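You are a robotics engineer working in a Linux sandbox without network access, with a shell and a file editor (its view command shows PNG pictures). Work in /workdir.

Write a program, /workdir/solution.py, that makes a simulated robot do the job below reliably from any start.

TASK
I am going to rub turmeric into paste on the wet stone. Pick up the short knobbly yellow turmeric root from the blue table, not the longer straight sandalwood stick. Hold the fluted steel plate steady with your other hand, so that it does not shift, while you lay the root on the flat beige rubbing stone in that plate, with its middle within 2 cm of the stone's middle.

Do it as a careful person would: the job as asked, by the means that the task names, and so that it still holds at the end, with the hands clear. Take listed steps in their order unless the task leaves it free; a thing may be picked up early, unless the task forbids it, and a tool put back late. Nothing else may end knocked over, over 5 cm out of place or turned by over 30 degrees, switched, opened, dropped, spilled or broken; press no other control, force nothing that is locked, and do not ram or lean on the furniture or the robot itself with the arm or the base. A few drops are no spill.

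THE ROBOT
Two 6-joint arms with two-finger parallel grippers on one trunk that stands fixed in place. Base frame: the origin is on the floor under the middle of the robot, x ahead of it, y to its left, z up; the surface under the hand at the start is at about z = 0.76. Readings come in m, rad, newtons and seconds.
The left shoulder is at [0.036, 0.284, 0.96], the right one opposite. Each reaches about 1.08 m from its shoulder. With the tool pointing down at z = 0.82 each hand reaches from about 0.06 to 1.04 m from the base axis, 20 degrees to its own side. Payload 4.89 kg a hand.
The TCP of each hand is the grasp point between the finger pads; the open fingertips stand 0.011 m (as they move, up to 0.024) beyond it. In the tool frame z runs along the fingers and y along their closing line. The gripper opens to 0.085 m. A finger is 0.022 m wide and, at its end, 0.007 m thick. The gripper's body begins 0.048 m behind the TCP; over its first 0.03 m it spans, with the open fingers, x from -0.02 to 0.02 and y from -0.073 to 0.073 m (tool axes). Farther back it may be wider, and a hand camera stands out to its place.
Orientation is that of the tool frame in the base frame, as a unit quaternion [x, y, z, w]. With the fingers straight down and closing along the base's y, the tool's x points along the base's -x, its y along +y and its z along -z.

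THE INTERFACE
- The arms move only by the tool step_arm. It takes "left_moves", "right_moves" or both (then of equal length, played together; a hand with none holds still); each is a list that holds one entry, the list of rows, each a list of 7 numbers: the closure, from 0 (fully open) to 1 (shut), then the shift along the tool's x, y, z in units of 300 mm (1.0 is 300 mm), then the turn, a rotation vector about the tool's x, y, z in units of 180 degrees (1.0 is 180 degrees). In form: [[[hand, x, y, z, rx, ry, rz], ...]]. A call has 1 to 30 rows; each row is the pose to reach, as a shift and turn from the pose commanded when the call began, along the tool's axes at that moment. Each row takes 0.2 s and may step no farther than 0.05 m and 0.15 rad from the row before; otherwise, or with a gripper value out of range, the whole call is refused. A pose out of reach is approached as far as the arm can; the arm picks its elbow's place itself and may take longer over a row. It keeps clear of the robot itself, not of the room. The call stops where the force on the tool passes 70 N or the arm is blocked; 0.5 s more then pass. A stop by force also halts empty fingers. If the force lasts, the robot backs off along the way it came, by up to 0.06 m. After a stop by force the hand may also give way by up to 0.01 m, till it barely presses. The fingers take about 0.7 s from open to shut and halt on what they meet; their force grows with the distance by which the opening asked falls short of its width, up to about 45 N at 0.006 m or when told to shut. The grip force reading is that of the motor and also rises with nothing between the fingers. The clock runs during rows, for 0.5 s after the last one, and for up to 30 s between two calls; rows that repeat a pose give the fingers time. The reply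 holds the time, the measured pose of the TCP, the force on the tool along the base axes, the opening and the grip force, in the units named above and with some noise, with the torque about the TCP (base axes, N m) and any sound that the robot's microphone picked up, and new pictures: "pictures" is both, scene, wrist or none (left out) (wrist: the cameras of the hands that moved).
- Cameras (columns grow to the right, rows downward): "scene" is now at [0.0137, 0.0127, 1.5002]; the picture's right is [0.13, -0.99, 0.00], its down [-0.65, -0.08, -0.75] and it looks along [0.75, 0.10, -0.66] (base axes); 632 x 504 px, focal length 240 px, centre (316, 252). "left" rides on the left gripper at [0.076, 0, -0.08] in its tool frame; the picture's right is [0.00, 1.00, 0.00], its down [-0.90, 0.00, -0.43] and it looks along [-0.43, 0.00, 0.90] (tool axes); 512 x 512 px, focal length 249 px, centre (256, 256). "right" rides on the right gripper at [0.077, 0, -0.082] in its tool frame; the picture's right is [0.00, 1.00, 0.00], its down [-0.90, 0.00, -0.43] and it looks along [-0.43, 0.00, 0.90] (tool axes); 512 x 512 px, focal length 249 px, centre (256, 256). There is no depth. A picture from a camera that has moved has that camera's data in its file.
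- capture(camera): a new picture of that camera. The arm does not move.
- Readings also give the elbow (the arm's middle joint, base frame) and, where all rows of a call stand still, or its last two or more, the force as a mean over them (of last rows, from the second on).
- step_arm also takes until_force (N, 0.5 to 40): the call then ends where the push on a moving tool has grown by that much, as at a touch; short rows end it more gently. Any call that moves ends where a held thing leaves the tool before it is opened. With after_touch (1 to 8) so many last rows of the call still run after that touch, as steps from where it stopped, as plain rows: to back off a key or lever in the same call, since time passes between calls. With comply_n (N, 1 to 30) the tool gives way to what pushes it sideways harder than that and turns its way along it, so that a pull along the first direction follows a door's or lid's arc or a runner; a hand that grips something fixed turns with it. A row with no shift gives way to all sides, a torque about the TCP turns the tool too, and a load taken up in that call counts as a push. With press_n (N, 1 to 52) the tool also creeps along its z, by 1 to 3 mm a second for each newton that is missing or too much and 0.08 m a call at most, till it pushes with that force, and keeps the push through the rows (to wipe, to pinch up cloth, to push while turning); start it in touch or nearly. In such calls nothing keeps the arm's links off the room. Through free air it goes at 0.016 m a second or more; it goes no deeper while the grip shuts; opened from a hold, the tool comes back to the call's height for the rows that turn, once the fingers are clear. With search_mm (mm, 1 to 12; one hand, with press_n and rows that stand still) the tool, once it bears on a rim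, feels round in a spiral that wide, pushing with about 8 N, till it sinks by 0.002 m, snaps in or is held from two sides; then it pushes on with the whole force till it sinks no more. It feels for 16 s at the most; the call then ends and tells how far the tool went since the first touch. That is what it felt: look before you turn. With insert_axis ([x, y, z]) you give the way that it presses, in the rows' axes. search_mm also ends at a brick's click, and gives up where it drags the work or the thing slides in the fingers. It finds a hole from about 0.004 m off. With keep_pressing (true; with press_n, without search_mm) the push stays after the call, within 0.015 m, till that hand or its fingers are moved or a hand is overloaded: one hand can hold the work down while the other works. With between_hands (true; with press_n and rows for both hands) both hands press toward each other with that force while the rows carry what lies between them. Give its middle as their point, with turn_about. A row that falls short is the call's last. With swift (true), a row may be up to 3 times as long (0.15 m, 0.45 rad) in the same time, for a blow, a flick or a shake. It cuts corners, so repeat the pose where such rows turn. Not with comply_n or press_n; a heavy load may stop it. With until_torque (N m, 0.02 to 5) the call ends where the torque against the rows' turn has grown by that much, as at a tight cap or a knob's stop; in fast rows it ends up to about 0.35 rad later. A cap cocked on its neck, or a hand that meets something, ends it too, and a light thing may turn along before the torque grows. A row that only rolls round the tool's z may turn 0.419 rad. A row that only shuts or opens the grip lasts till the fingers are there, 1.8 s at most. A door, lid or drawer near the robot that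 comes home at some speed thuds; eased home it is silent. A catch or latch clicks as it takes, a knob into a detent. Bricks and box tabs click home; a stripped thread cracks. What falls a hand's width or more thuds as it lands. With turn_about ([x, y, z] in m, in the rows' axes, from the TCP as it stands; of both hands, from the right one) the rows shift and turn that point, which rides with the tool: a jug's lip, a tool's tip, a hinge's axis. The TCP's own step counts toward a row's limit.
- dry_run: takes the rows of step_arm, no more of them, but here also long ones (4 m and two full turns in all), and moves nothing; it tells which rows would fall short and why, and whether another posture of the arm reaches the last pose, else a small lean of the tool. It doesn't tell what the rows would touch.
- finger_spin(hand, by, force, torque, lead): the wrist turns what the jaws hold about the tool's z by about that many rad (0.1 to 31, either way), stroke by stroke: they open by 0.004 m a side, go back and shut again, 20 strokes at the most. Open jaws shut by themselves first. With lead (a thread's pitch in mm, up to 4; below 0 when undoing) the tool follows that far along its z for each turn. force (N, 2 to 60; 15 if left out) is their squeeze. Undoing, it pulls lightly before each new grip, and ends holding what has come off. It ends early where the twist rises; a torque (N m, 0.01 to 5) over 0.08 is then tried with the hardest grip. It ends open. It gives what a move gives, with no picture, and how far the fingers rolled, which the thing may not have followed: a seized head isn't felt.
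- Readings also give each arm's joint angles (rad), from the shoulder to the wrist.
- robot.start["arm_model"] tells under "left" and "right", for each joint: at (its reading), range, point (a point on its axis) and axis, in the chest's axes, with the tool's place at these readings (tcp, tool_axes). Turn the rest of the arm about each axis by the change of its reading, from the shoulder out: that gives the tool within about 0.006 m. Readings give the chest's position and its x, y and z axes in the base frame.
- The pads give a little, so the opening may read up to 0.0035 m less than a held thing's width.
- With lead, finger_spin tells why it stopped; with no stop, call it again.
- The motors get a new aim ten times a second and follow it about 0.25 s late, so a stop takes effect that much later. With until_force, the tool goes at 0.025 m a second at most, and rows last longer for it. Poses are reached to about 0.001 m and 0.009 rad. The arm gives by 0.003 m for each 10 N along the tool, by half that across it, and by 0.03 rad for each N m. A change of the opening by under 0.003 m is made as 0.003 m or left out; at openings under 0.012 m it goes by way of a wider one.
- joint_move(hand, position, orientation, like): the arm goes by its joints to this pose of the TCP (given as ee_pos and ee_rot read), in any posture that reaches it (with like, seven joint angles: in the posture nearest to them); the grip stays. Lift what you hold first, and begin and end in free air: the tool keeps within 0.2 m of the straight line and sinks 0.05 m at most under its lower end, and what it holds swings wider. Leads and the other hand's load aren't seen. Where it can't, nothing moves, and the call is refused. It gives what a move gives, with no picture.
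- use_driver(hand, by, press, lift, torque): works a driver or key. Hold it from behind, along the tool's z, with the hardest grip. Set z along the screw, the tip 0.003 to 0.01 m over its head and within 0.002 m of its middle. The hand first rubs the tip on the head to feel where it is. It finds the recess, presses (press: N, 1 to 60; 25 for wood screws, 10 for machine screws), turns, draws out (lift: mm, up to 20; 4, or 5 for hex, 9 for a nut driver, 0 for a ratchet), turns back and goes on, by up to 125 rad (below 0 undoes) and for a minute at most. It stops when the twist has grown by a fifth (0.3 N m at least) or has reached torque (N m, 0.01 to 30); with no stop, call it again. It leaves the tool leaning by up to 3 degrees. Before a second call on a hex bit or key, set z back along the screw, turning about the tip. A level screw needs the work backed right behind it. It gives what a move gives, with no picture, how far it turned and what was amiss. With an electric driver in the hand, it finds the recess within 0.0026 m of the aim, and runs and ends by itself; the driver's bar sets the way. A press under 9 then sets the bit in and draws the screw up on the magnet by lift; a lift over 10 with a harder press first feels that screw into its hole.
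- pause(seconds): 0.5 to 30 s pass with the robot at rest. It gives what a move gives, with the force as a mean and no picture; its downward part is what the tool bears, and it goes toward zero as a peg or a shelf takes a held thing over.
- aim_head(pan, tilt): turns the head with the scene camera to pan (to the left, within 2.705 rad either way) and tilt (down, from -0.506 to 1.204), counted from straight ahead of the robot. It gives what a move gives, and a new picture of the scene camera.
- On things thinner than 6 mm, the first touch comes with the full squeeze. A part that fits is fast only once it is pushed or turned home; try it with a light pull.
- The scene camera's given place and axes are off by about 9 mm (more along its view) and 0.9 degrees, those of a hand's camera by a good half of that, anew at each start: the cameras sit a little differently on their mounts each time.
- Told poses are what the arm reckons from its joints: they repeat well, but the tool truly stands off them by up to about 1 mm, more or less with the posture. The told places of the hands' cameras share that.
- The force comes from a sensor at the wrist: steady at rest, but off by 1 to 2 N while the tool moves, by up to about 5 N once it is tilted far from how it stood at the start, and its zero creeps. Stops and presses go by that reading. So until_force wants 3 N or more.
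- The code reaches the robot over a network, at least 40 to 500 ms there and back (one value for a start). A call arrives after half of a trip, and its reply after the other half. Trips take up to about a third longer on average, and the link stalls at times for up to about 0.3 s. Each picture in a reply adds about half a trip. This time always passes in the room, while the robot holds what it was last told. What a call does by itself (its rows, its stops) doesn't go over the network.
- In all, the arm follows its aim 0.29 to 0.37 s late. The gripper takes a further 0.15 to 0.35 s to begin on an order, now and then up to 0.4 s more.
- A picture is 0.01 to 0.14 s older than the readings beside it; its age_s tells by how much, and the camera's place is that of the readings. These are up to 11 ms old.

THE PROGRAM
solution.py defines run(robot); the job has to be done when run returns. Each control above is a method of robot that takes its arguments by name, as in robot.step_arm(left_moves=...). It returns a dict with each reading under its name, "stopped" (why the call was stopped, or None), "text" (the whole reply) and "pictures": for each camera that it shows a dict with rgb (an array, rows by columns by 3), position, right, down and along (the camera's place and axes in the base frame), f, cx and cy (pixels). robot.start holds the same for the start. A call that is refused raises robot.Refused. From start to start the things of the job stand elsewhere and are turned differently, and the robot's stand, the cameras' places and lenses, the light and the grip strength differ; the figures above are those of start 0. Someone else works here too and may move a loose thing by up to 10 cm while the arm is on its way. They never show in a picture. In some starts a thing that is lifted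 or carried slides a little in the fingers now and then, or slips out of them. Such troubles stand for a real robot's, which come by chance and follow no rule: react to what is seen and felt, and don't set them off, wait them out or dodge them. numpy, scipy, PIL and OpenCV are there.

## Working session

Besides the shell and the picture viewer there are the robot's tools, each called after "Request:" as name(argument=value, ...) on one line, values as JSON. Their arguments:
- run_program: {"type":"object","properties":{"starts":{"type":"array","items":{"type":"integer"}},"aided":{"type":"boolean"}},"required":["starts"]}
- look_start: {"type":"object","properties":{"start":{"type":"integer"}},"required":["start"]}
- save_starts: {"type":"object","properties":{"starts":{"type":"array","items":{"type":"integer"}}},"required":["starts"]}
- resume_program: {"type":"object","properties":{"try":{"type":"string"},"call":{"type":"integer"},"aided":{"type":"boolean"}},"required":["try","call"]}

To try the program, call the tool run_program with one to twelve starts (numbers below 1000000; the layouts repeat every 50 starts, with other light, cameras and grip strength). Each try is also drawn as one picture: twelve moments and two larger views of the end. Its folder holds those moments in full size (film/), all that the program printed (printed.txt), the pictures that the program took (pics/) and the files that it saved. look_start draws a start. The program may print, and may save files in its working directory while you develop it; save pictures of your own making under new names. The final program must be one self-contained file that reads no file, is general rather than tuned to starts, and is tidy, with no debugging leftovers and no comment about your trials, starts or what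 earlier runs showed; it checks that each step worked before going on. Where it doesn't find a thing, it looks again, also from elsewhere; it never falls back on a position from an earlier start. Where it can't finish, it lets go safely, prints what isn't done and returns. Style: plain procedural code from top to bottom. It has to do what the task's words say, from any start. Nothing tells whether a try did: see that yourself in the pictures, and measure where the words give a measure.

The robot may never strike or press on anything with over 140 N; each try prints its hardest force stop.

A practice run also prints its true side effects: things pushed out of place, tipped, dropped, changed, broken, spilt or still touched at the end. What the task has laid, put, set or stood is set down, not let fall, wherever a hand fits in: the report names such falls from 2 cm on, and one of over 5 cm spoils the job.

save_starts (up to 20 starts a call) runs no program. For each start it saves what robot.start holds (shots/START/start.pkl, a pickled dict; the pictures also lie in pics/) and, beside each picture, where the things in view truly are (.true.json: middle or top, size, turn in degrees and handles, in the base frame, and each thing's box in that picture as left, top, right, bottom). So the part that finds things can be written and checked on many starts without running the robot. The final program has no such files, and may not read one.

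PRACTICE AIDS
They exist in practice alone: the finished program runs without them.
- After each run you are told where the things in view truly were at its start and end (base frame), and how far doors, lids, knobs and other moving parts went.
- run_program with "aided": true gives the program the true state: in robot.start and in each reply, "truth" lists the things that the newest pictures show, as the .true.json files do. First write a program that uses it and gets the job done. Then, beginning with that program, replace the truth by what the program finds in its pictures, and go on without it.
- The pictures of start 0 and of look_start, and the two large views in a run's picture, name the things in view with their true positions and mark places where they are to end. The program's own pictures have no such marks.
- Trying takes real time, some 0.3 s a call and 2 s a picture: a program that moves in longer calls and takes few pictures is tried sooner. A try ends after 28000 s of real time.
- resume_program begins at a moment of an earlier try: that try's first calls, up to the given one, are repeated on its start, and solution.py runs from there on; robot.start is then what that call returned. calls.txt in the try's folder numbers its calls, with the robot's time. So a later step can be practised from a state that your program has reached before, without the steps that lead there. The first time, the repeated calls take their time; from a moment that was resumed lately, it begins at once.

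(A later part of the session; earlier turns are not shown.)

Request:
run_program(starts=[20,21,22,23,24,25,26,27,28,29,30,31])

```text
start 20: the program ran to its end; ended at 90 s after 46 calls; force stops 0; side effects: none; picture: runs/020_start20/film.png
truly, at the start (base frame, m): turmeric root middle [0.835, 0.197, 0.767], turned -90.0 degrees; fluted steel plate middle [0.975, -0.051, 0.771], turned -90.0 degrees; rubbing stone top [0.968, -0.059, 0.775], turned -90.0 degrees; small steel bowl middle [0.945, -0.305, 0.775], turned -90.0 degrees; face-pack spatula middle [0.945, -0.386, 0.764], turned 7.0 degrees; teaspoon middle [0.955, -0.435, 0.767], turned -4.0 degrees; right table drawer middle [0.777, -0.365, 0.645], slid to 0.0 (shut 0.0, open 0.3); lid middle [1.0, -0.52, 0.8], turned -90.0 degrees; little glass jar middle [1.0, -0.52, 0.781], turned -90.0 degrees
truly, at the end (base frame, m): fluted steel plate middle [0.976, -0.052, 0.771], turned -90.0 degrees; rubbing stone top [0.968, -0.059, 0.775], turned -90.0 degrees; right table drawer middle [0.777, -0.365, 0.645], slid to 0.0 (shut 0.0, open 0.3)
truly, parts that move: right table drawer slides from 0 (shut) to 300 (open) mm: 0 at the start, 0 to 0 on the way, 0 at the end; left table drawer slides from 0 (shut) to 300 (open) mm: 0 at the start, 0 to 0 on the way, 0 at the end; dial turns from 0 (shut) to 355 (open) degrees: 0 at the start, 0 to 0 on the way, 0 at the end
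The root lies 1 mm from the stone's middle.
Done: the turmeric root lies on the stone.

start 21: the program ran to its end; ended at 96 s after 45 calls; force stops 0; side effects: none; picture: runs/020_start21/film.png
truly, at the start (base frame, m): turmeric root middle [0.777, -0.023, 0.767], turned -90.0 degrees; fluted steel plate middle [1.025, -0.101, 0.771], turned -90.0 degrees; rubbing stone top [1.018, -0.109, 0.775], turned -90.0 degrees; small steel bowl middle [0.995, -0.355, 0.775], turned -90.0 degrees; face-pack spatula middle [0.995, -0.436, 0.764], turned 7.0 degrees; almond middle [0.95, 0.261, 0.764], turned 30.0 degrees; right table drawer middle [0.827, -0.415, 0.645], slid to 0.0 (shut 0.0, open 0.3); almond middle [0.945, 0.114, 0.764], turned -50.0 degrees; almond middle [0.98, 0.178, 0.768], turned 105.0 degrees; teaspoon middle [1.005, -0.485, 0.767], turned -4.0 degrees; left table drawer middle [0.827, 0.215, 0.645], slid to 0.0 (shut 0.0, open 0.3)
truly, at the end (base frame, m): turmeric root middle [1.022, -0.107, 0.782], turned -150.0 degrees; fluted steel plate middle [1.024, -0.102, 0.771], turned -91.0 degrees; rubbing stone top [1.017, -0.109, 0.775], turned -90.0 degrees
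truly, parts that move: right table drawer slides from 0 (shut) to 300 (open) mm: 0 at the start, 0 to 0 on the way, 0 at the end; left table drawer slides from 0 (shut) to 300 (open) mm: 0 at the start, 0 to 0 on the way, 0 at the end; dial turns from 0 (shut) to 355 (open) degrees: 0 at the start, 0 to 0 on the way, 0 at the end
The root lies 1 mm from the stone's middle.
Done: the turmeric root lies on the stone.

start 22: the program ran to its end; ended at 80 s after 45 calls; force stops 0; side effects: none; picture: runs/020_start22/film.png
truly, at the start (base frame, m): turmeric root middle [0.694, 0.24, 0.767], turned -90.0 degrees; fluted steel plate middle [0.925, -0.101, 0.771], turned -90.0 degrees; rubbing stone top [0.918, -0.109, 0.775], turned -90.0 degrees; almond middle [0.85, 0.261, 0.764], turned 30.0 degrees; almond middle [0.845, 0.114, 0.764], turned -50.0 degrees; left table drawer middle [0.727, 0.215, 0.645], slid to 0.0 (shut 0.0, open 0.3); almond middle [0.88, 0.178, 0.768], turned 105.0 degrees; wide steel bowl middle [0.895, 0.175, 0.776], turned -90.0 degrees; almond middle [0.898, 0.191, 0.768], turned 80.0 degrees; almond middle [0.895, 0.161, 0.768], turned -70.0 degrees; almond middle [0.915, 0.174, 0.768], turned -85.0 degrees; small steel bowl middle [0.895, -0.355, 0.775], turned -90.0 degrees; nutmeg middle [0.92, 0.32, 0.769], turned -70.0 degrees; right table drawer middle [0.727, -0.415, 0.645], slid to 0.0 (shut 0.0, open 0.3); face-pack spatula middle [0.895, -0.436, 0.764], turned 7.0 degrees; rubbing stone middle [0.925, -0.108, 0.769], turned -90.0 degrees
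truly, at the end (base frame, m): turmeric root middle [0.923, -0.106, 0.782], turned -149.0 degrees; fluted steel plate middle [0.925, -0.101, 0.771], turned -90.0 degrees; rubbing stone top [0.917, -0.109, 0.775], turned -90.0 degrees; right table drawer middle [0.727, -0.415, 0.645], slid to 0.0 (shut 0.0, open 0.3); hand mirror middle [0.89, 0.5, 0.766], turned -82.0 degrees; face-pack spatula middle [0.895, -0.436, 0.764], turned 7.0 degrees; lid middle [0.95, -0.57, 0.8], turned -90.0 degrees; teaspoon middle [0.905, -0.485, 0.767], turned -4.0 degrees; small steel bowl middle [0.895, -0.355, 0.775], turned -90.0 degrees; sponge middle [0.91, -0.73, 0.776]
truly, parts that move: left table drawer slides from 0 (shut) to 300 (open) mm: 0 at the start, 0 to 0 on the way, 0 at the end; right table drawer slides from 0 (shut) to 300 (open) mm: 0 at the start, 0 to 0 on the way, 0 at the end; dial turns from 0 (shut) to 355 (open) degrees: 0 at the start, 0 to 0 on the way, 0 at the end
The root lies 0 mm from the stone's middle.
Done: the turmeric root lies on the stone.

start 23: the program ran to its end; ended at 82 s after 46 calls; force stops 0; side effects: none; picture: runs/020_start23/film.png
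truly, at the start (base frame, m): turmeric root middle [0.726, 0.205, 0.767], turned -90.0 degrees; fluted steel plate middle [0.975, -0.101, 0.771], turned -90.0 degrees; rubbing stone top [0.968, -0.109, 0.775], turned -90.0 degrees
truly, at the end (base frame, m): turmeric root middle [0.973, -0.106, 0.782], turned -151.0 degrees; fluted steel plate middle [0.975, -0.101, 0.771], turned -90.0 degrees; rubbing stone top [0.967, -0.109, 0.775], turned -90.0 degrees; right table drawer middle [0.777, -0.415, 0.645], slid to 0.0 (shut 0.0, open 0.3)
truly, parts that move: left table drawer slides from 0 (shut) to 300 (open) mm: 0 at the start, 0 to 0 on the way, 0 at the end; right table drawer slides from 0 (shut) to 300 (open) mm: 0 at the start, 0 to 0 on the way, 0 at the end; dial turns from 0 (shut) to 355 (open) degrees: 0 at the start, 0 to 0 on the way, 0 at the end
The root lies 0 mm from the stone's middle.
Done: the turmeric root lies on the stone.

start 24: the program ran to its end; ended at 92 s after 45 calls; force stops 0; side effects: none; picture: runs/020_start24/film.png
truly, at the start (base frame, m): turmeric root middle [0.591, 0.169, 0.767], turned -90.0 degrees; fluted steel plate middle [0.975, -0.151, 0.771], turned -90.0 degrees; rubbing stone top [0.968, -0.159, 0.775], turned -90.0 degrees; almond middle [0.9, 0.211, 0.764], turned 30.0 degrees; nutmeg middle [0.97, 0.27, 0.769], turned -70.0 degrees; hand mirror middle [0.94, 0.45, 0.766], turned -82.0 degrees; almond middle [0.93, 0.128, 0.768], turned 105.0 degrees; almond middle [0.948, 0.141, 0.768], turned 80.0 degrees; wide steel bowl middle [0.945, 0.125, 0.776], turned -90.0 degrees; almond middle [0.945, 0.111, 0.768], turned -70.0 degrees; almond middle [0.895, 0.064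, 0.764], turned -50.0 degrees; left table drawer middle [0.777, 0.165, 0.645], slid to 0.0 (shut 0.0, open 0.3); almond middle [0.965, 0.124, 0.768], turned -85.0 degrees; sandalwood stick middle [1.04, 0.215, 0.768], turned 10.0 degrees; small steel bowl middle [0.945, -0.405, 0.775], turned -90.0 degrees; rubbing stone middle [0.975, -0.158, 0.769], turned -90.0 degrees
truly, at the end (base frame, m): fluted steel plate middle [0.975, -0.151, 0.771], turned -90.0 degrees; rubbing stone top [0.967, -0.159, 0.775], turned -90.0 degrees; right table drawer middle [0.777, -0.465, 0.645], slid to 0.0 (shut 0.0, open 0.3)
truly, parts that move: left table drawer slides from 0 (shut) to 300 (open) mm: 0 at the start, 0 to 0 on the way, 0 at the end; right table drawer slides from 0 (shut) to 300 (open) mm: 0 at the start, 0 to 0 on the way, 0 at the end; dial turns from 0 (shut) to 355 (open) degrees: 0 at the start, 0 to 0 on the way, 0 at the end
The root lies 0 mm from the stone's middle.
Done: the turmeric root lies on the stone.

start 25: the program ran to its end; ended at 88 s after 46 calls; force stops 0; side effects: none; picture: runs/020_start25/film.png
truly, at the start (base frame, m): turmeric root middle [0.619, 0.252, 0.767], turned -90.0 degrees; fluted steel plate middle [0.975, -0.051, 0.771], turned -90.0 degrees; rubbing stone top [0.968, -0.059, 0.775], turned -90.0 degrees; small steel bowl middle [0.945, -0.305, 0.775], turned -90.0 degrees; right table drawer middle [0.777, -0.365, 0.645], slid to 0.0 (shut 0.0, open 0.3); rubbing stone middle [0.975, -0.058, 0.769], turned -90.0 degrees; almond middle [0.9, 0.311, 0.764], turned 30.0 degrees; face-pack spatula middle [0.945, -0.386, 0.764], turned 7.0 degrees
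truly, at the end (base frame, m): turmeric root middle [0.972, -0.057, 0.782], turned -146.0 degrees; fluted steel plate middle [0.974, -0.051, 0.771], turned -90.0 degrees; rubbing stone top [0.967, -0.058, 0.775], turned -90.0 degrees; right table drawer middle [0.777, -0.365, 0.645], slid to 0.0 (shut 0.0, open 0.3)
truly, parts that move: right table drawer slides from 0 (shut) to 300 (open) mm: 0 at the start, 0 to 0 on the way, 0 at the end; left table drawer slides from 0 (shut) to 300 (open) mm: 0 at the start, 0 to 0 on the way, 0 at the end; dial turns from 0 (shut) to 355 (open) degrees: 0 at the start, 0 to 0 on the way, 0 at the end
The root lies 2 mm from the stone's middle.
Done: the turmeric root lies on the stone.

start 26: the program ran to its end; ended at 88 s after 45 calls; force stops 0; side effects: none; picture: runs/020_start26/film.png
truly, at the start (base frame, m): turmeric root middle [0.726, -0.11, 0.767], turned -90.0 degrees; fluted steel plate middle [1.025, -0.101, 0.771], turned -90.0 degrees; rubbing stone top [1.018, -0.109, 0.775], turned -90.0 degrees; left table drawer middle [0.827, 0.215, 0.645], slid to 0.0 (shut 0.0, open 0.3)
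truly, at the end (base frame, m): turmeric root middle [1.022, -0.106, 0.782], turned -151.0 degrees; fluted steel plate middle [1.025, -0.1, 0.771], turned -90.0 degrees; rubbing stone top [1.017, -0.108, 0.775], turned -90.0 degrees
truly, parts that move: left table drawer slides from 0 (shut) to 300 (open) mm: 0 at the start, 0 to 0 on the way, 0 at the end; right table drawer slides from 0 (shut) to 300 (open) mm: 0 at the start, 0 to 0 on the way, 0 at the end; dial turns from 0 (shut) to 355 (open) degrees: 0 at the start, 0 to 0 on the way, 0 at the end
The root lies 1 mm from the stone's middle.
Done: the turmeric root lies on the stone.

start 27: the program ran to its end; ended at 73 s after 45 calls; force stops 0; side effects: none; picture: runs/020_start27/film.png
truly, at the start (base frame, m): turmeric root middle [0.796, -0.008, 0.767], turned -90.0 degrees; fluted steel plate middle [0.975, -0.051, 0.771], turned -90.0 degrees; rubbing stone top [0.968, -0.059, 0.775], turned -90.0 degrees; face-pack spatula middle [0.945, -0.386, 0.764], turned 7.0 degrees; small steel bowl middle [0.945, -0.305, 0.775], turned -90.0 degrees; almond middle [0.9, 0.311, 0.764], turned 30.0 degrees; almond middle [0.895, 0.164, 0.764], turned -50.0 degrees; almond middle [0.93, 0.228, 0.768], turned 105.0 degrees; right table drawer middle [0.777, -0.365, 0.645], slid to 0.0 (shut 0.0, open 0.3); teaspoon middle [0.955, -0.435, 0.767], turned -4.0 degrees; wide steel bowl middle [0.945, 0.225, 0.776], turned -90.0 degrees; almond middle [0.945, 0.211, 0.768], turned -70.0 degrees; almond middle [0.948, 0.241, 0.768], turned 80.0 degrees; left table drawer middle [0.777, 0.265, 0.645], slid to 0.0 (shut 0.0, open 0.3); lid middle [1.0, -0.52, 0.8], turned -90.0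 degrees; almond middle [0.965, 0.224, 0.768], turned -85.0 degrees
truly, at the end (base frame, m): turmeric root middle [0.972, -0.056, 0.782], turned -147.0 degrees; fluted steel plate middle [0.974, -0.051, 0.771], turned -90.0 degrees; rubbing stone top [0.967, -0.059, 0.775], turned -90.0 degrees; right table drawer middle [0.777, -0.365, 0.645], slid to 0.0 (shut 0.0, open 0.3)
truly, parts that move: right table drawer slides from 0 (shut) to 300 (open) mm: 0 at the start, 0 to 0 on the way, 0 at the end; left table drawer slides from 0 (shut) to 300 (open) mm: 0 at the start, 0 to 0 on the way, 0 at the end; dial turns from 0 (shut) to 355 (open) degrees: 0 at the start, 0 to 0 on the way, 0 at the end
The root lies 1 mm from the stone's middle.
Done: the turmeric root lies on the stone.

start 28: the program ran to its end; ended at 104 s after 45 calls; force stops 0; side effects: none; picture: runs/020_start28/film.png
truly, at the start (base frame, m): turmeric root middle [0.83, 0.224, 0.767], turned -90.0 degrees; fluted steel plate middle [0.975, -0.101, 0.771], turned -90.0 degrees; rubbing stone top [0.968, -0.109, 0.775], turned -90.0 degrees; almond middle [0.9, 0.261, 0.764], turned 30.0 degrees; almond middle [0.895, 0.114, 0.764], turned -50.0 degrees; almond middle [0.93, 0.178, 0.768], turned 105.0 degrees; wide steel bowl middle [0.945, 0.175, 0.776], turned -90.0 degrees; almond middle [0.948, 0.191, 0.768], turned 80.0 degrees; almond middle [0.945, 0.161, 0.768], turned -70.0 degrees; left table drawer middle [0.777, 0.215, 0.645], slid to 0.0 (shut 0.0, open 0.3); nutmeg middle [0.97, 0.32, 0.769], turned -70.0 degrees; almond middle [0.965, 0.174, 0.768], turned -85.0 degrees
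truly, at the end (base frame, m): turmeric root middle [0.974, -0.108, 0.782], turned -149.0 degrees; fluted steel plate middle [0.976, -0.101, 0.771], turned -90.0 degrees; rubbing stone top [0.968, -0.109, 0.775], turned -90.0 degrees; right table drawer middle [0.777, -0.415, 0.645], slid to 0.0 (shut 0.0, open 0.3)
truly, parts that move: left table drawer slides from 0 (shut) to 300 (open) mm: 0 at the start, 0 to 0 on the way, 0 at the end; right table drawer slides from 0 (shut) to 300 (open) mm: 0 at the start, 0 to 0 on the way, 0 at the end; dial turns from 0 (shut) to 355 (open) degrees: 0 at the start, 0 to 0 on the way, 0 at the end
The root lies 2 mm from the stone's middle.
Done: the turmeric root lies on the stone.

start 29: the program ran to its end; ended at 75 s after 45 calls; force stops 0; side effects: none; picture: runs/020_start29/film.png
truly, at the start (base frame, m): turmeric root middle [0.811, -0.122, 0.767], turned -90.0 degrees; fluted steel plate middle [1.025, -0.101, 0.771], turned -90.0 degrees; rubbing stone top [1.018, -0.109, 0.775], turned -90.0 degrees
truly, at the end (base frame, m): turmeric root middle [1.023, -0.104, 0.782], turned -150.0 degrees; fluted steel plate middle [1.025, -0.101, 0.771], turned -90.0 degrees; rubbing stone top [1.018, -0.109, 0.775], turned -90.0 degrees
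truly, parts that move: left table drawer slides from 0 (shut) to 300 (open) mm: 0 at the start, 0 to 0 on the way, 0 at the end; right table drawer slides from 0 (shut) to 300 (open) mm: 0 at the start, 0 to 0 on the way, 0 at the end; dial turns from 0 (shut) to 355 (open) degrees: 0 at the start, 0 to 0 on the way, 0 at the end
The root lies 1 mm from the stone's middle.
Done: the turmeric root lies on the stone.

start 30: the program ran to its end; ended at 78 s after 45 calls; force stops 0; side effects: none; picture: runs/020_start30/film.png
truly, at the start (base frame, m): turmeric root middle [0.636, 0.207, 0.767], turned -90.0 degrees; fluted steel plate middle [0.925, -0.101, 0.771], turned -90.0 degrees; rubbing stone top [0.918, -0.109, 0.775], turned -90.0 degrees; small steel bowl middle [0.895, -0.355, 0.775], turned -90.0 degrees; face-pack spatula middle [0.895, -0.436, 0.764], turned 7.0 degrees; right table drawer middle [0.727, -0.415, 0.645], slid to 0.0 (shut 0.0, open 0.3); teaspoon middle [0.905, -0.485, 0.767], turned -4.0 degrees; almond middle [0.85, 0.261, 0.764], turned 30.0 degrees; rubbing stone middle [0.925, -0.108, 0.769], turned -90.0 degrees; almond middle [0.845, 0.114, 0.764], turned -50.0 degrees; almond middle [0.88, 0.178, 0.768], turned 105.0 degrees; wide steel bowl middle [0.895, 0.175, 0.776], turned -90.0 degrees; left table drawer middle [0.727, 0.215, 0.645], slid to 0.0 (shut 0.0, open 0.3); almond middle [0.898, 0.191, 0.768], turned 80.0 degrees; almond middle [0.895, 0.161, 0.768], turned -70.0 degrees; nutmeg middle [0.92, 0.32, 0.769], turned -70.0 degrees
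truly, at the end (base frame, m): turmeric root middle [0.926, -0.108, 0.782], turned -147.0 degrees; fluted steel plate middle [0.926, -0.102, 0.771], turned -90.0 degrees; rubbing stone top [0.919, -0.11, 0.775], turned -90.0 degrees; right table drawer middle [0.727, -0.415, 0.645], slid to 0.0 (shut 0.0, open 0.3); hand mirror middle [0.89, 0.5, 0.766], turned -82.0 degrees; face-pack spatula middle [0.895, -0.436, 0.764], turned 7.0 degrees; lid middle [0.95, -0.57, 0.8], turned -90.0 degrees; teaspoon middle [0.905, -0.485, 0.767], turned -4.0 degrees; small steel bowl middle [0.895, -0.355, 0.775], turned -90.0 degrees
truly, parts that move: right table drawer slides from 0 (shut) to 300 (open) mm: 0 at the start, 0 to 0 on the way, 0 at the end; left table drawer slides from 0 (shut) to 300 (open) mm: 0 at the start, 0 to 0 on the way, 0 at the end; dial turns from 0 (shut) to 355 (open) degrees: 0 at the start, 0 to 0 on the way, 0 at the end
The root lies 2 mm from the stone's middle.
Done: the turmeric root lies on the stone.

start 31: the program ran to its end; ended at 86 s after 45 calls; force stops 0; side effects: none; picture: runs/020_start31/film.png
truly, at the start (base frame, m): turmeric root middle [0.781, -0.093, 0.767], turned -90.0 degrees; fluted steel plate middle [1.025, -0.101, 0.771], turned -90.0 degrees; rubbing stone top [1.018, -0.109, 0.775], turned -90.0 degrees; almond middle [0.95, 0.261, 0.764], turned 30.0 degrees; almond middle [0.945, 0.114, 0.764], turned -50.0 degrees; right table drawer middle [0.827, -0.415, 0.645], slid to 0.0 (shut 0.0, open 0.3); almond middle [0.98, 0.178, 0.768], turned 105.0 degrees; left table drawer middle [0.827, 0.215, 0.645], slid to 0.0 (shut 0.0, open 0.3); small steel bowl middle [0.995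, -0.355, 0.775], turned -90.0 degrees; wide steel bowl middle [0.995, 0.175, 0.776], turned -90.0 degrees; almond middle [0.998, 0.191, 0.768], turned 80.0 degrees; almond middle [0.995, 0.161, 0.768], turned -70.0 degrees; almond middle [1.015, 0.174, 0.768], turned -85.0 degrees; nutmeg middle [1.02, 0.32, 0.769], turned -70.0 degrees; face-pack spatula middle [0.995, -0.436, 0.764], turned 7.0 degrees
truly, at the end (base frame, m): turmeric root middle [1.021, -0.105, 0.782], turned -151.0 degrees; fluted steel plate middle [1.024, -0.1, 0.771], turned -90.0 degrees; rubbing stone top [1.016, -0.108, 0.775], turned -90.0 degrees
truly, parts that move: right table drawer slides from 0 (shut) to 300 (open) mm: 0 at the start, 0 to 0 on the way, 0 at the end; left table drawer slides from 0 (shut) to 300 (open) mm: 0 at the start, 0 to 0 on the way, 0 at the end; dial turns from 0 (shut) to 355 (open) degrees: 0 at the start, 0 to 0 on the way, 0 at the end
The root lies 1 mm from the stone's middle.
Done: the turmeric root lies on the stone.
```

```bash
cd /workdir && ls runs/020_start20 runs/020_start20/pics && python - <<'E'
import glob
from PIL import Image, ImageDraw
tiles=[]
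for s in range(20,32):
    f=sorted(p for p in glob.glob(f'runs/020_start{s}/pics/*.png') if 'scene' not in p)[-1]
    im=Image.open(f).convert('RGB').crop((96,40,416,360)); ImageDraw.Draw(im).text((4,4),f'{s} {f.split("/")[-1]}',fill=(255,0,0)); tiles.append(im)
sheet=Image.new('RGB',(1280,960))
for i,t in enumerate(tiles): sheet.paste(t,(i%4*320,i//4*320))
sheet.save('viz/final_laid.png')
E
```

```text
runs/020_start20:
calls.txt
film
film.png
pics
printed.txt
solution.py

runs/020_start20/pics:
000_left.json
000_left.png
000_right.json
000_right.png
000_scene.json
000_scene.png
002_left.json
002_left.png
004_right.json
004_right.png
008_scene.json
008_scene.png
012_right.json
012_right.png
014_right.json
014_right.png
017_right.json
017_right.png
032_left.json
032_left.png
034_left.json
034_left.png
041_right.json
041_right.png
043_right.json
043_right.png
051_right.json
051_right.png
059_scene.json
059_scene.png
```

View /workdir/viz/final_laid.png

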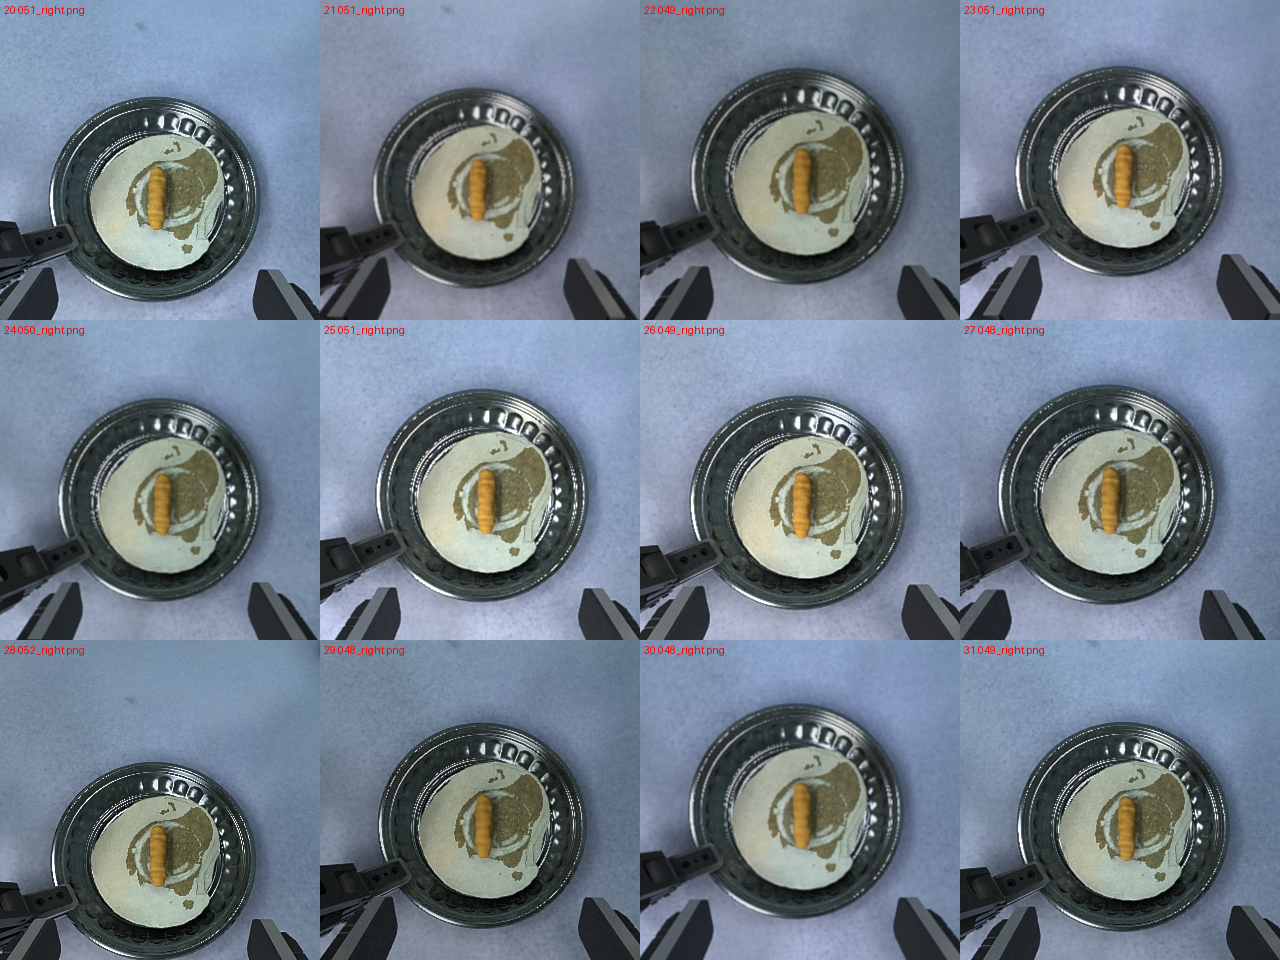

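View /workdir/runs/020_start24/film.png

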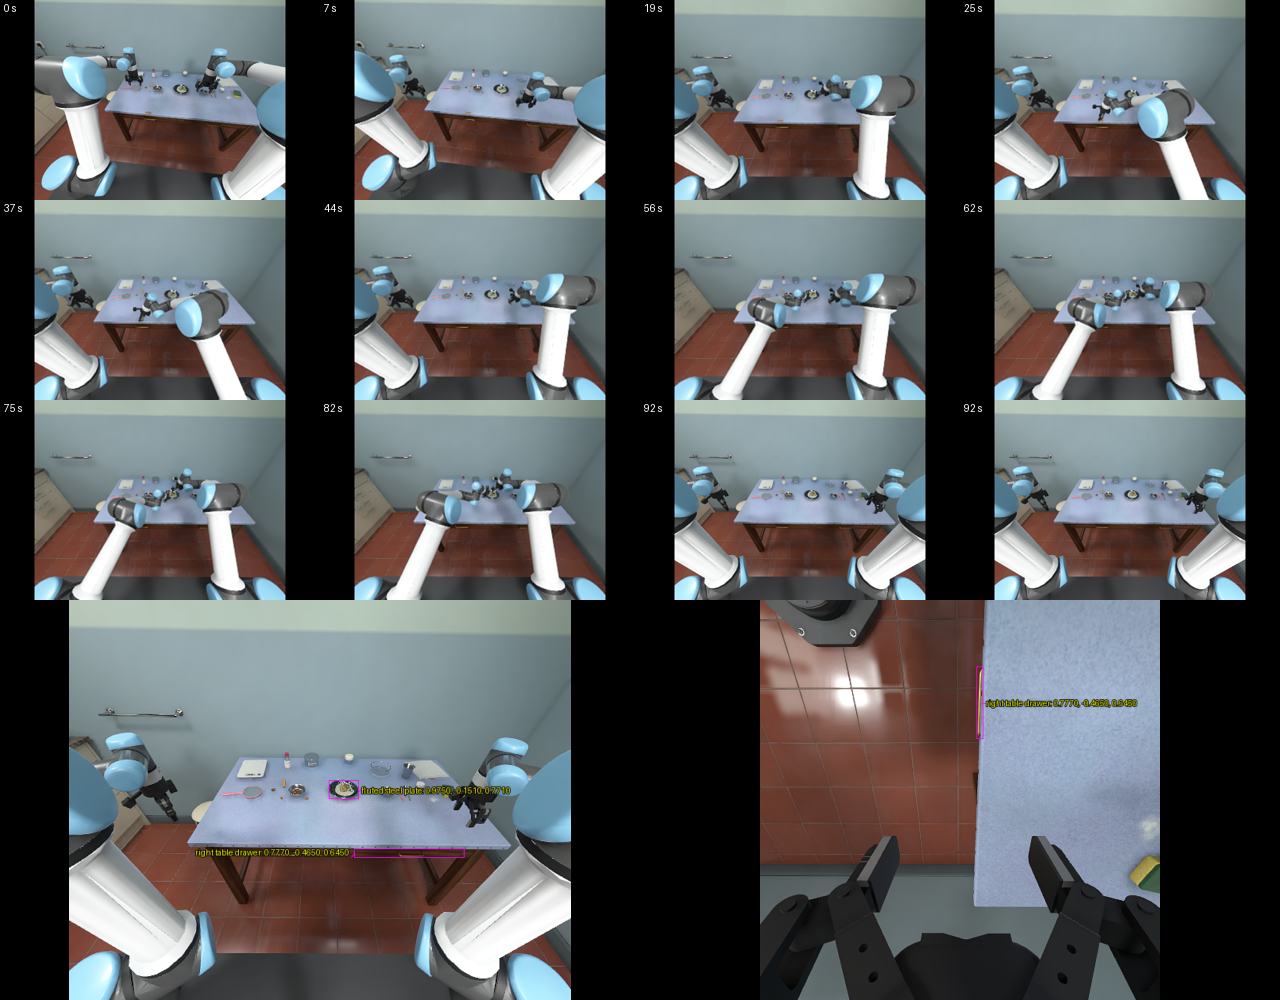

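Request:
run_program(starts=[32,33,34,35,36,37,38,39,40])

```text
start 32: the program ran to its end; ended at 80 s after 45 calls; force stops 0; side effects: none; picture: runs/021_start32/film.png
truly, at the start (base frame, m): turmeric root middle [0.758, 0.002, 0.767], turned -90.0 degrees; fluted steel plate middle [0.975, -0.101, 0.771], turned -90.0 degrees; rubbing stone top [0.968, -0.109, 0.775], turned -90.0 degrees; small steel bowl middle [0.945, -0.355, 0.775], turned -90.0 degrees; face-pack spatula middle [0.945, -0.436, 0.764], turned 7.0 degrees; right table drawer middle [0.777, -0.415, 0.645], slid to 0.0 (shut 0.0, open 0.3); teaspoon middle [0.955, -0.485, 0.767], turned -4.0 degrees; lid middle [1.0, -0.57, 0.8], turned -90.0 degrees; almond middle [0.9, 0.261, 0.764], turned 30.0 degrees; little glass jar middle [1.0, -0.57, 0.781], turned -90.0 degrees; almond middle [0.895, 0.114, 0.764], turned -50.0 degrees; rubbing stone middle [0.975, -0.108, 0.769], turned -90.0 degrees; almond middle [0.93, 0.178, 0.768], turned 105.0 degrees; left table drawer middle [0.777, 0.215, 0.645], slid to 0.0 (shut 0.0, open 0.3)
truly, at the end (base frame, m): turmeric root middle [0.974, -0.107, 0.782], turned -150.0 degrees; fluted steel plate middle [0.975, -0.101, 0.771], turned -90.0 degrees; rubbing stone top [0.968, -0.109, 0.775], turned -90.0 degrees; right table drawer middle [0.777, -0.415, 0.645], slid to 0.0 (shut 0.0, open 0.3)
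truly, parts that move: right table drawer slides from 0 (shut) to 300 (open) mm: 0 at the start, 0 to 0 on the way, 0 at the end; left table drawer slides from 0 (shut) to 300 (open) mm: 0 at the start, 0 to 0 on the way, 0 at the end; dial turns from 0 (shut) to 355 (open) degrees: 0 at the start, 0 to 0 on the way, 0 at the end
The root lies 2 mm from the stone's middle.
Done: the turmeric root lies on the stone.

start 33: the program ran to its end; ended at 76 s after 46 calls; force stops 0; side effects: none; picture: runs/021_start33/film.png
truly, at the start (base frame, m): turmeric root middle [0.786, -0.05, 0.767], turned -90.0 degrees; fluted steel plate middle [0.975, -0.101, 0.771], turned -90.0 degrees; rubbing stone top [0.968, -0.109, 0.775], turned -90.0 degrees; face-pack spatula middle [0.945, -0.436, 0.764], turned 7.0 degrees; small steel bowl middle [0.945, -0.355, 0.775], turned -90.0 degrees; right table drawer middle [0.777, -0.415, 0.645], slid to 0.0 (shut 0.0, open 0.3); teaspoon middle [0.955, -0.485, 0.767], turned -4.0 degrees; lid middle [1.0, -0.57, 0.8], turned -90.0 degrees; little glass jar middle [1.0, -0.57, 0.781], turned -90.0 degrees
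truly, at the end (base frame, m): turmeric root middle [0.973, -0.107, 0.782], turned -149.0 degrees; fluted steel plate middle [0.975, -0.101, 0.771], turned -90.0 degrees; rubbing stone top [0.967, -0.109, 0.775], turned -90.0 degrees; right table drawer middle [0.777, -0.415, 0.645], slid to 0.0 (shut 0.0, open 0.3)
truly, parts that move: right table drawer slides from 0 (shut) to 300 (open) mm: 0 at the start, 0 to 0 on the way, 0 at the end; left table drawer slides from 0 (shut) to 300 (open) mm: 0 at the start, 0 to 0 on the way, 0 at the end; dial turns from 0 (shut) to 355 (open) degrees: 0 at the start, 0 to 0 on the way, 0 at the end
The root lies 1 mm from the stone's middle.
Done: the turmeric root lies on the stone.

start 34: the program ran to its end; ended at 87 s after 45 calls; force stops 0; side effects: none; picture: runs/021_start34/film.png
truly, at the start (base frame, m): turmeric root middle [0.746, 0.095, 0.767], turned -90.0 degrees; fluted steel plate middle [0.975, -0.151, 0.771], turned -90.0 degrees; rubbing stone top [0.968, -0.159, 0.775], turned -90.0 degrees
truly, at the end (base frame, m): fluted steel plate middle [0.976, -0.152, 0.771], turned -90.0 degrees; rubbing stone top [0.969, -0.159, 0.775], turned -90.0 degrees; right table drawer middle [0.777, -0.465, 0.645], slid to 0.0 (shut 0.0, open 0.3)
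truly, parts that move: left table drawer slides from 0 (shut) to 300 (open) mm: 0 at the start, 0 to 0 on the way, 0 at the end; right table drawer slides from 0 (shut) to 300 (open) mm: 0 at the start, 0 to 0 on the way, 0 at the end; dial turns from 0 (shut) to 355 (open) degrees: 0 at the start, 0 to 0 on the way, 0 at the end
The root lies 1 mm from the stone's middle.
Done: the turmeric root lies on the stone.

start 35: the program ran to its end; ended at 82 s after 46 calls; force stops 0; side effects: none; picture: runs/021_start35/film.png
truly, at the start (base frame, m): turmeric root middle [0.879, 0.103, 0.767], turned -90.0 degrees; fluted steel plate middle [1.025, -0.101, 0.771], turned -90.0 degrees; rubbing stone top [1.018, -0.109, 0.775], turned -90.0 degrees; almond middle [0.95, 0.261, 0.764], turned 30.0 degrees; almond middle [0.98, 0.178, 0.768], turned 105.0 degrees; left table drawer middle [0.827, 0.215, 0.645], slid to 0.0 (shut 0.0, open 0.3); wide steel bowl middle [0.995, 0.175, 0.776], turned -90.0 degrees; almond middle [0.998, 0.191, 0.768], turned 80.0 degrees; nutmeg middle [1.02, 0.32, 0.769], turned -70.0 degrees; almond middle [0.995, 0.161, 0.768], turned -70.0 degrees; almond middle [1.015, 0.174, 0.768], turned -85.0 degrees; hand mirror middle [0.99, 0.5, 0.766], turned -82.0 degrees
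truly, at the end (base frame, m): fluted steel plate middle [1.026, -0.102, 0.771], turned -90.0 degrees; rubbing stone top [1.018, -0.109, 0.775], turned -90.0 degrees
truly, parts that move: left table drawer slides from 0 (shut) to 300 (open) mm: 0 at the start, 0 to 0 on the way, 0 at the end; right table drawer slides from 0 (shut) to 300 (open) mm: 0 at the start, 0 to 0 on the way, 0 at the end; dial turns from 0 (shut) to 355 (open) degrees: 0 at the start, 0 to 0 on the way, 0 at the end
The root lies 0 mm from the stone's middle.
Done: the turmeric root lies on the stone.

start 36: the program ran to its end; ended at 82 s after 45 calls; force stops 0; side effects: none; picture: runs/021_start36/film.png
truly, at the start (base frame, m): turmeric root middle [0.773, 0.152, 0.767], turned -90.0 degrees; fluted steel plate middle [0.975, -0.101, 0.771], turned -90.0 degrees; rubbing stone top [0.968, -0.109, 0.775], turned -90.0 degrees; small steel bowl middle [0.945, -0.355, 0.775], turned -90.0 degrees; right table drawer middle [0.777, -0.415, 0.645], slid to 0.0 (shut 0.0, open 0.3); face-pack spatula middle [0.945, -0.436, 0.764], turned 7.0 degrees; almond middle [0.9, 0.261, 0.764], turned 30.0 degrees
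truly, at the end (base frame, m): turmeric root middle [0.972, -0.107, 0.782], turned -149.0 degrees; fluted steel plate middle [0.974, -0.101, 0.771], turned -91.0 degrees; rubbing stone top [0.967, -0.109, 0.775], turned -91.0 degrees; right table drawer middle [0.777, -0.415, 0.645], slid to 0.0 (shut 0.0, open 0.3)
truly, parts that move: right table drawer slides from 0 (shut) to 300 (open) mm: 0 at the start, 0 to 0 on the way, 0 at the end; left table drawer slides from 0 (shut) to 300 (open) mm: 0 at the start, 0 to 0 on the way, 0 at the end; dial turns from 0 (shut) to 355 (open) degrees: 0 at the start, 0 to 0 on the way, 0 at the end
The root lies 1 mm from the stone's middle.
Done: the turmeric root lies on the stone.

start 37: the program ran to its end; ended at 84 s after 46 calls; force stops 0; side effects: none; picture: runs/021_start37/film.png
truly, at the start (base frame, m): turmeric root middle [0.684, -0.038, 0.767], turned -90.0 degrees; fluted steel plate middle [0.925, -0.051, 0.771], turned -90.0 degrees; rubbing stone top [0.918, -0.059, 0.775], turned -90.0 degrees; right table drawer middle [0.727, -0.365, 0.645], slid to 0.0 (shut 0.0, open 0.3); small steel bowl middle [0.895, -0.305, 0.775], turned -90.0 degrees; face-pack spatula middle [0.895, -0.386, 0.764], turned 7.0 degrees; almond middle [0.85, 0.311, 0.764], turned 30.0 degrees; almond middle [0.845, 0.164, 0.764], turned -50.0 degrees; almond middle [0.88, 0.228, 0.768], turned 105.0 degrees; teaspoon middle [0.905, -0.435, 0.767], turned -4.0 degrees; wide steel bowl middle [0.895, 0.225, 0.776], turned -90.0 degrees; almond middle [0.895, 0.211, 0.768], turned -70.0 degrees; almond middle [0.898, 0.241, 0.768], turned 80.0 degrees; left table drawer middle [0.727, 0.265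, 0.645], slid to 0.0 (shut 0.0, open 0.3); almond middle [0.915, 0.224, 0.768], turned -85.0 degrees
truly, at the end (base frame, m): turmeric root middle [0.923, -0.057, 0.782], turned -145.0 degrees; fluted steel plate middle [0.925, -0.052, 0.771], turned -90.0 degrees; rubbing stone top [0.917, -0.059, 0.775], turned -90.0 degrees; hand mirror middle [0.89, 0.55, 0.766], turned -82.0 degrees; right table drawer middle [0.727, -0.365, 0.645], slid to 0.0 (shut 0.0, open 0.3); sponge middle [0.91, -0.68, 0.776]; face-pack spatula middle [0.895, -0.386, 0.764], turned 7.0 degrees; lid middle [0.95, -0.52, 0.8], turned -90.0 degrees; teaspoon middle [0.905, -0.435, 0.767], turned -4.0 degrees
truly, parts that move: right table drawer slides from 0 (shut) to 300 (open) mm: 0 at the start, 0 to 0 on the way, 0 at the end; left table drawer slides from 0 (shut) to 300 (open) mm: 0 at the start, 0 to 0 on the way, 0 at the end; dial turns from 0 (shut) to 355 (open) degrees: 0 at the start, 0 to 0 on the way, 0 at the end
The root lies 1 mm from the stone's middle.
Done: the turmeric root lies on the stone.

start 38: the program ran to its end; ended at 74 s after 45 calls; force stops 0; side effects: none; picture: runs/021_start38/film.png
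truly, at the start (base frame, m): turmeric root middle [0.699, -0.076, 0.767], turned -90.0 degrees; fluted steel plate middle [0.975, -0.051, 0.771], turned -90.0 degrees; rubbing stone top [0.968, -0.059, 0.775], turned -90.0 degrees; almond middle [0.895, 0.164, 0.764], turned -50.0 degrees; face-pack spatula middle [0.945, -0.386, 0.764], turned 7.0 degrees; almond middle [0.9, 0.311, 0.764], turned 30.0 degrees; right table drawer middle [0.777, -0.365, 0.645], slid to 0.0 (shut 0.0, open 0.3); almond middle [0.93, 0.228, 0.768], turned 105.0 degrees; small steel bowl middle [0.945, -0.305, 0.775], turned -90.0 degrees; wide steel bowl middle [0.945, 0.225, 0.776], turned -90.0 degrees; almond middle [0.945, 0.211, 0.768], turned -70.0 degrees; almond middle [0.948, 0.241, 0.768], turned 80.0 degrees; left table drawer middle [0.777, 0.265, 0.645], slid to 0.0 (shut 0.0, open 0.3); teaspoon middle [0.955, -0.435, 0.767], turned -4.0 degrees; almond middle [0.965, 0.224, 0.768], turned -85.0 degrees; lid middle [1.0, -0.52, 0.8], turned -90.0 degrees
truly, at the end (base frame, m): fluted steel plate middle [0.976, -0.051, 0.771], turned -90.0 degrees; rubbing stone top [0.968, -0.059, 0.775], turned -90.0 degrees; right table drawer middle [0.777, -0.365, 0.645], slid to 0.0 (shut 0.0, open 0.3)
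truly, parts that move: right table drawer slides from 0 (shut) to 300 (open) mm: 0 at the start, 0 to 0 on the way, 0 at the end; left table drawer slides from 0 (shut) to 300 (open) mm: 0 at the start, 0 to 0 on the way, 0 at the end; dial turns from 0 (shut) to 355 (open) degrees: 0 at the start, 0 to 0 on the way, 0 at the end
The root lies 1 mm from the stone's middle.
Done: the turmeric root lies on the stone.

start 39: the program ran to its end; ended at 83 s after 46 calls; force stops 0; side effects: turmeric broken; picture: runs/021_start39/film.png
truly, at the start (base frame, m): turmeric root middle [0.775, 0.204, 0.767], turned -90.0 degrees; fluted steel plate middle [0.975, -0.151, 0.771], turned -90.0 degrees; rubbing stone top [0.968, -0.159, 0.775], turned -90.0 degrees; almond middle [0.9, 0.211, 0.764], turned 30.0 degrees; hand mirror middle [0.94, 0.45, 0.766], turned -82.0 degrees; nutmeg middle [0.97, 0.27, 0.769], turned -70.0 degrees; almond middle [0.948, 0.141, 0.768], turned 80.0 degrees; wide steel bowl middle [0.945, 0.125, 0.776], turned -90.0 degrees; almond middle [0.895, 0.064, 0.764], turned -50.0 degrees; left table drawer middle [0.777, 0.165, 0.645], slid to 0.0 (shut 0.0, open 0.3)
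truly, at the end (base frame, m): fluted steel plate middle [0.976, -0.152, 0.771], turned -90.0 degrees; rubbing stone top [0.968, -0.159, 0.775], turned -90.0 degrees; right table drawer middle [0.777, -0.465, 0.645], slid to 0.0 (shut 0.0, open 0.3)
truly, parts that move: left table drawer slides from 0 (shut) to 300 (open) mm: 0 at the start, 0 to 0 on the way, 0 at the end; right table drawer slides from 0 (shut) to 300 (open) mm: 0 at the start, 0 to 0 on the way, 0 at the end; dial turns from 0 (shut) to 355 (open) degrees: 0 at the start, 0 to 0 on the way, 0 at the end
The root lies 1 mm from the stone's middle.
Done: the turmeric root lies on the stone.

start 40: the program ran to its end; ended at 79 s after 46 calls; force stops 0; side effects: none; picture: runs/021_start40/film.png
truly, at the start (base frame, m): turmeric root middle [0.739, 0.074, 0.767], turned -90.0 degrees; fluted steel plate middle [0.925, -0.101, 0.771], turned -90.0 degrees; rubbing stone top [0.918, -0.109, 0.775], turned -90.0 degrees; small steel bowl middle [0.895, -0.355, 0.775], turned -90.0 degrees; face-pack spatula middle [0.895, -0.436, 0.764], turned 7.0 degrees; teaspoon middle [0.905, -0.485, 0.767], turned -4.0 degrees; almond middle [0.85, 0.261, 0.764], turned 30.0 degrees; right table drawer middle [0.727, -0.415, 0.645], slid to 0.0 (shut 0.0, open 0.3); almond middle [0.845, 0.114, 0.764], turned -50.0 degrees; lid middle [0.95, -0.57, 0.8], turned -90.0 degrees; almond middle [0.88, 0.178, 0.768], turned 105.0 degrees; rubbing stone middle [0.925, -0.108, 0.769], turned -90.0 degrees; wide steel bowl middle [0.895, 0.175, 0.776], turned -90.0 degrees; almond middle [0.898, 0.191, 0.768], turned 80.0 degrees; almond middle [0.895, 0.161, 0.768], turned -70.0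 degrees; left table drawer middle [0.727, 0.215, 0.645], slid to 0.0 (shut 0.0, open 0.3)
truly, at the end (base frame, m): turmeric root middle [0.923, -0.107, 0.782], turned -150.0 degrees; fluted steel plate middle [0.925, -0.102, 0.771], turned -90.0 degrees; rubbing stone top [0.917, -0.109, 0.775], turned -90.0 degrees; right table drawer middle [0.727, -0.415, 0.645], slid to 0.0 (shut 0.0, open 0.3); hand mirror middle [0.89, 0.5, 0.766], turned -82.0 degrees; face-pack spatula middle [0.895, -0.436, 0.764], turned 7.0 degrees; lid middle [0.95, -0.57, 0.8], turned -90.0 degrees; teaspoon middle [0.905, -0.485, 0.767], turned -4.0 degrees; small steel bowl middle [0.895, -0.355, 0.775], turned -90.0 degrees
truly, parts that move: right table drawer slides from 0 (shut) to 300 (open) mm: 0 at the start, 0 to 0 on the way, 0 at the end; left table drawer slides from 0 (shut) to 300 (open) mm: 0 at the start, 0 to 0 on the way, 0 at the end; dial turns from 0 (shut) to 355 (open) degrees: 0 at the start, 0 to 0 on the way, 0 at the end
The root lies 1 mm from the stone's middle.
Done: the turmeric root lies on the stone.
```

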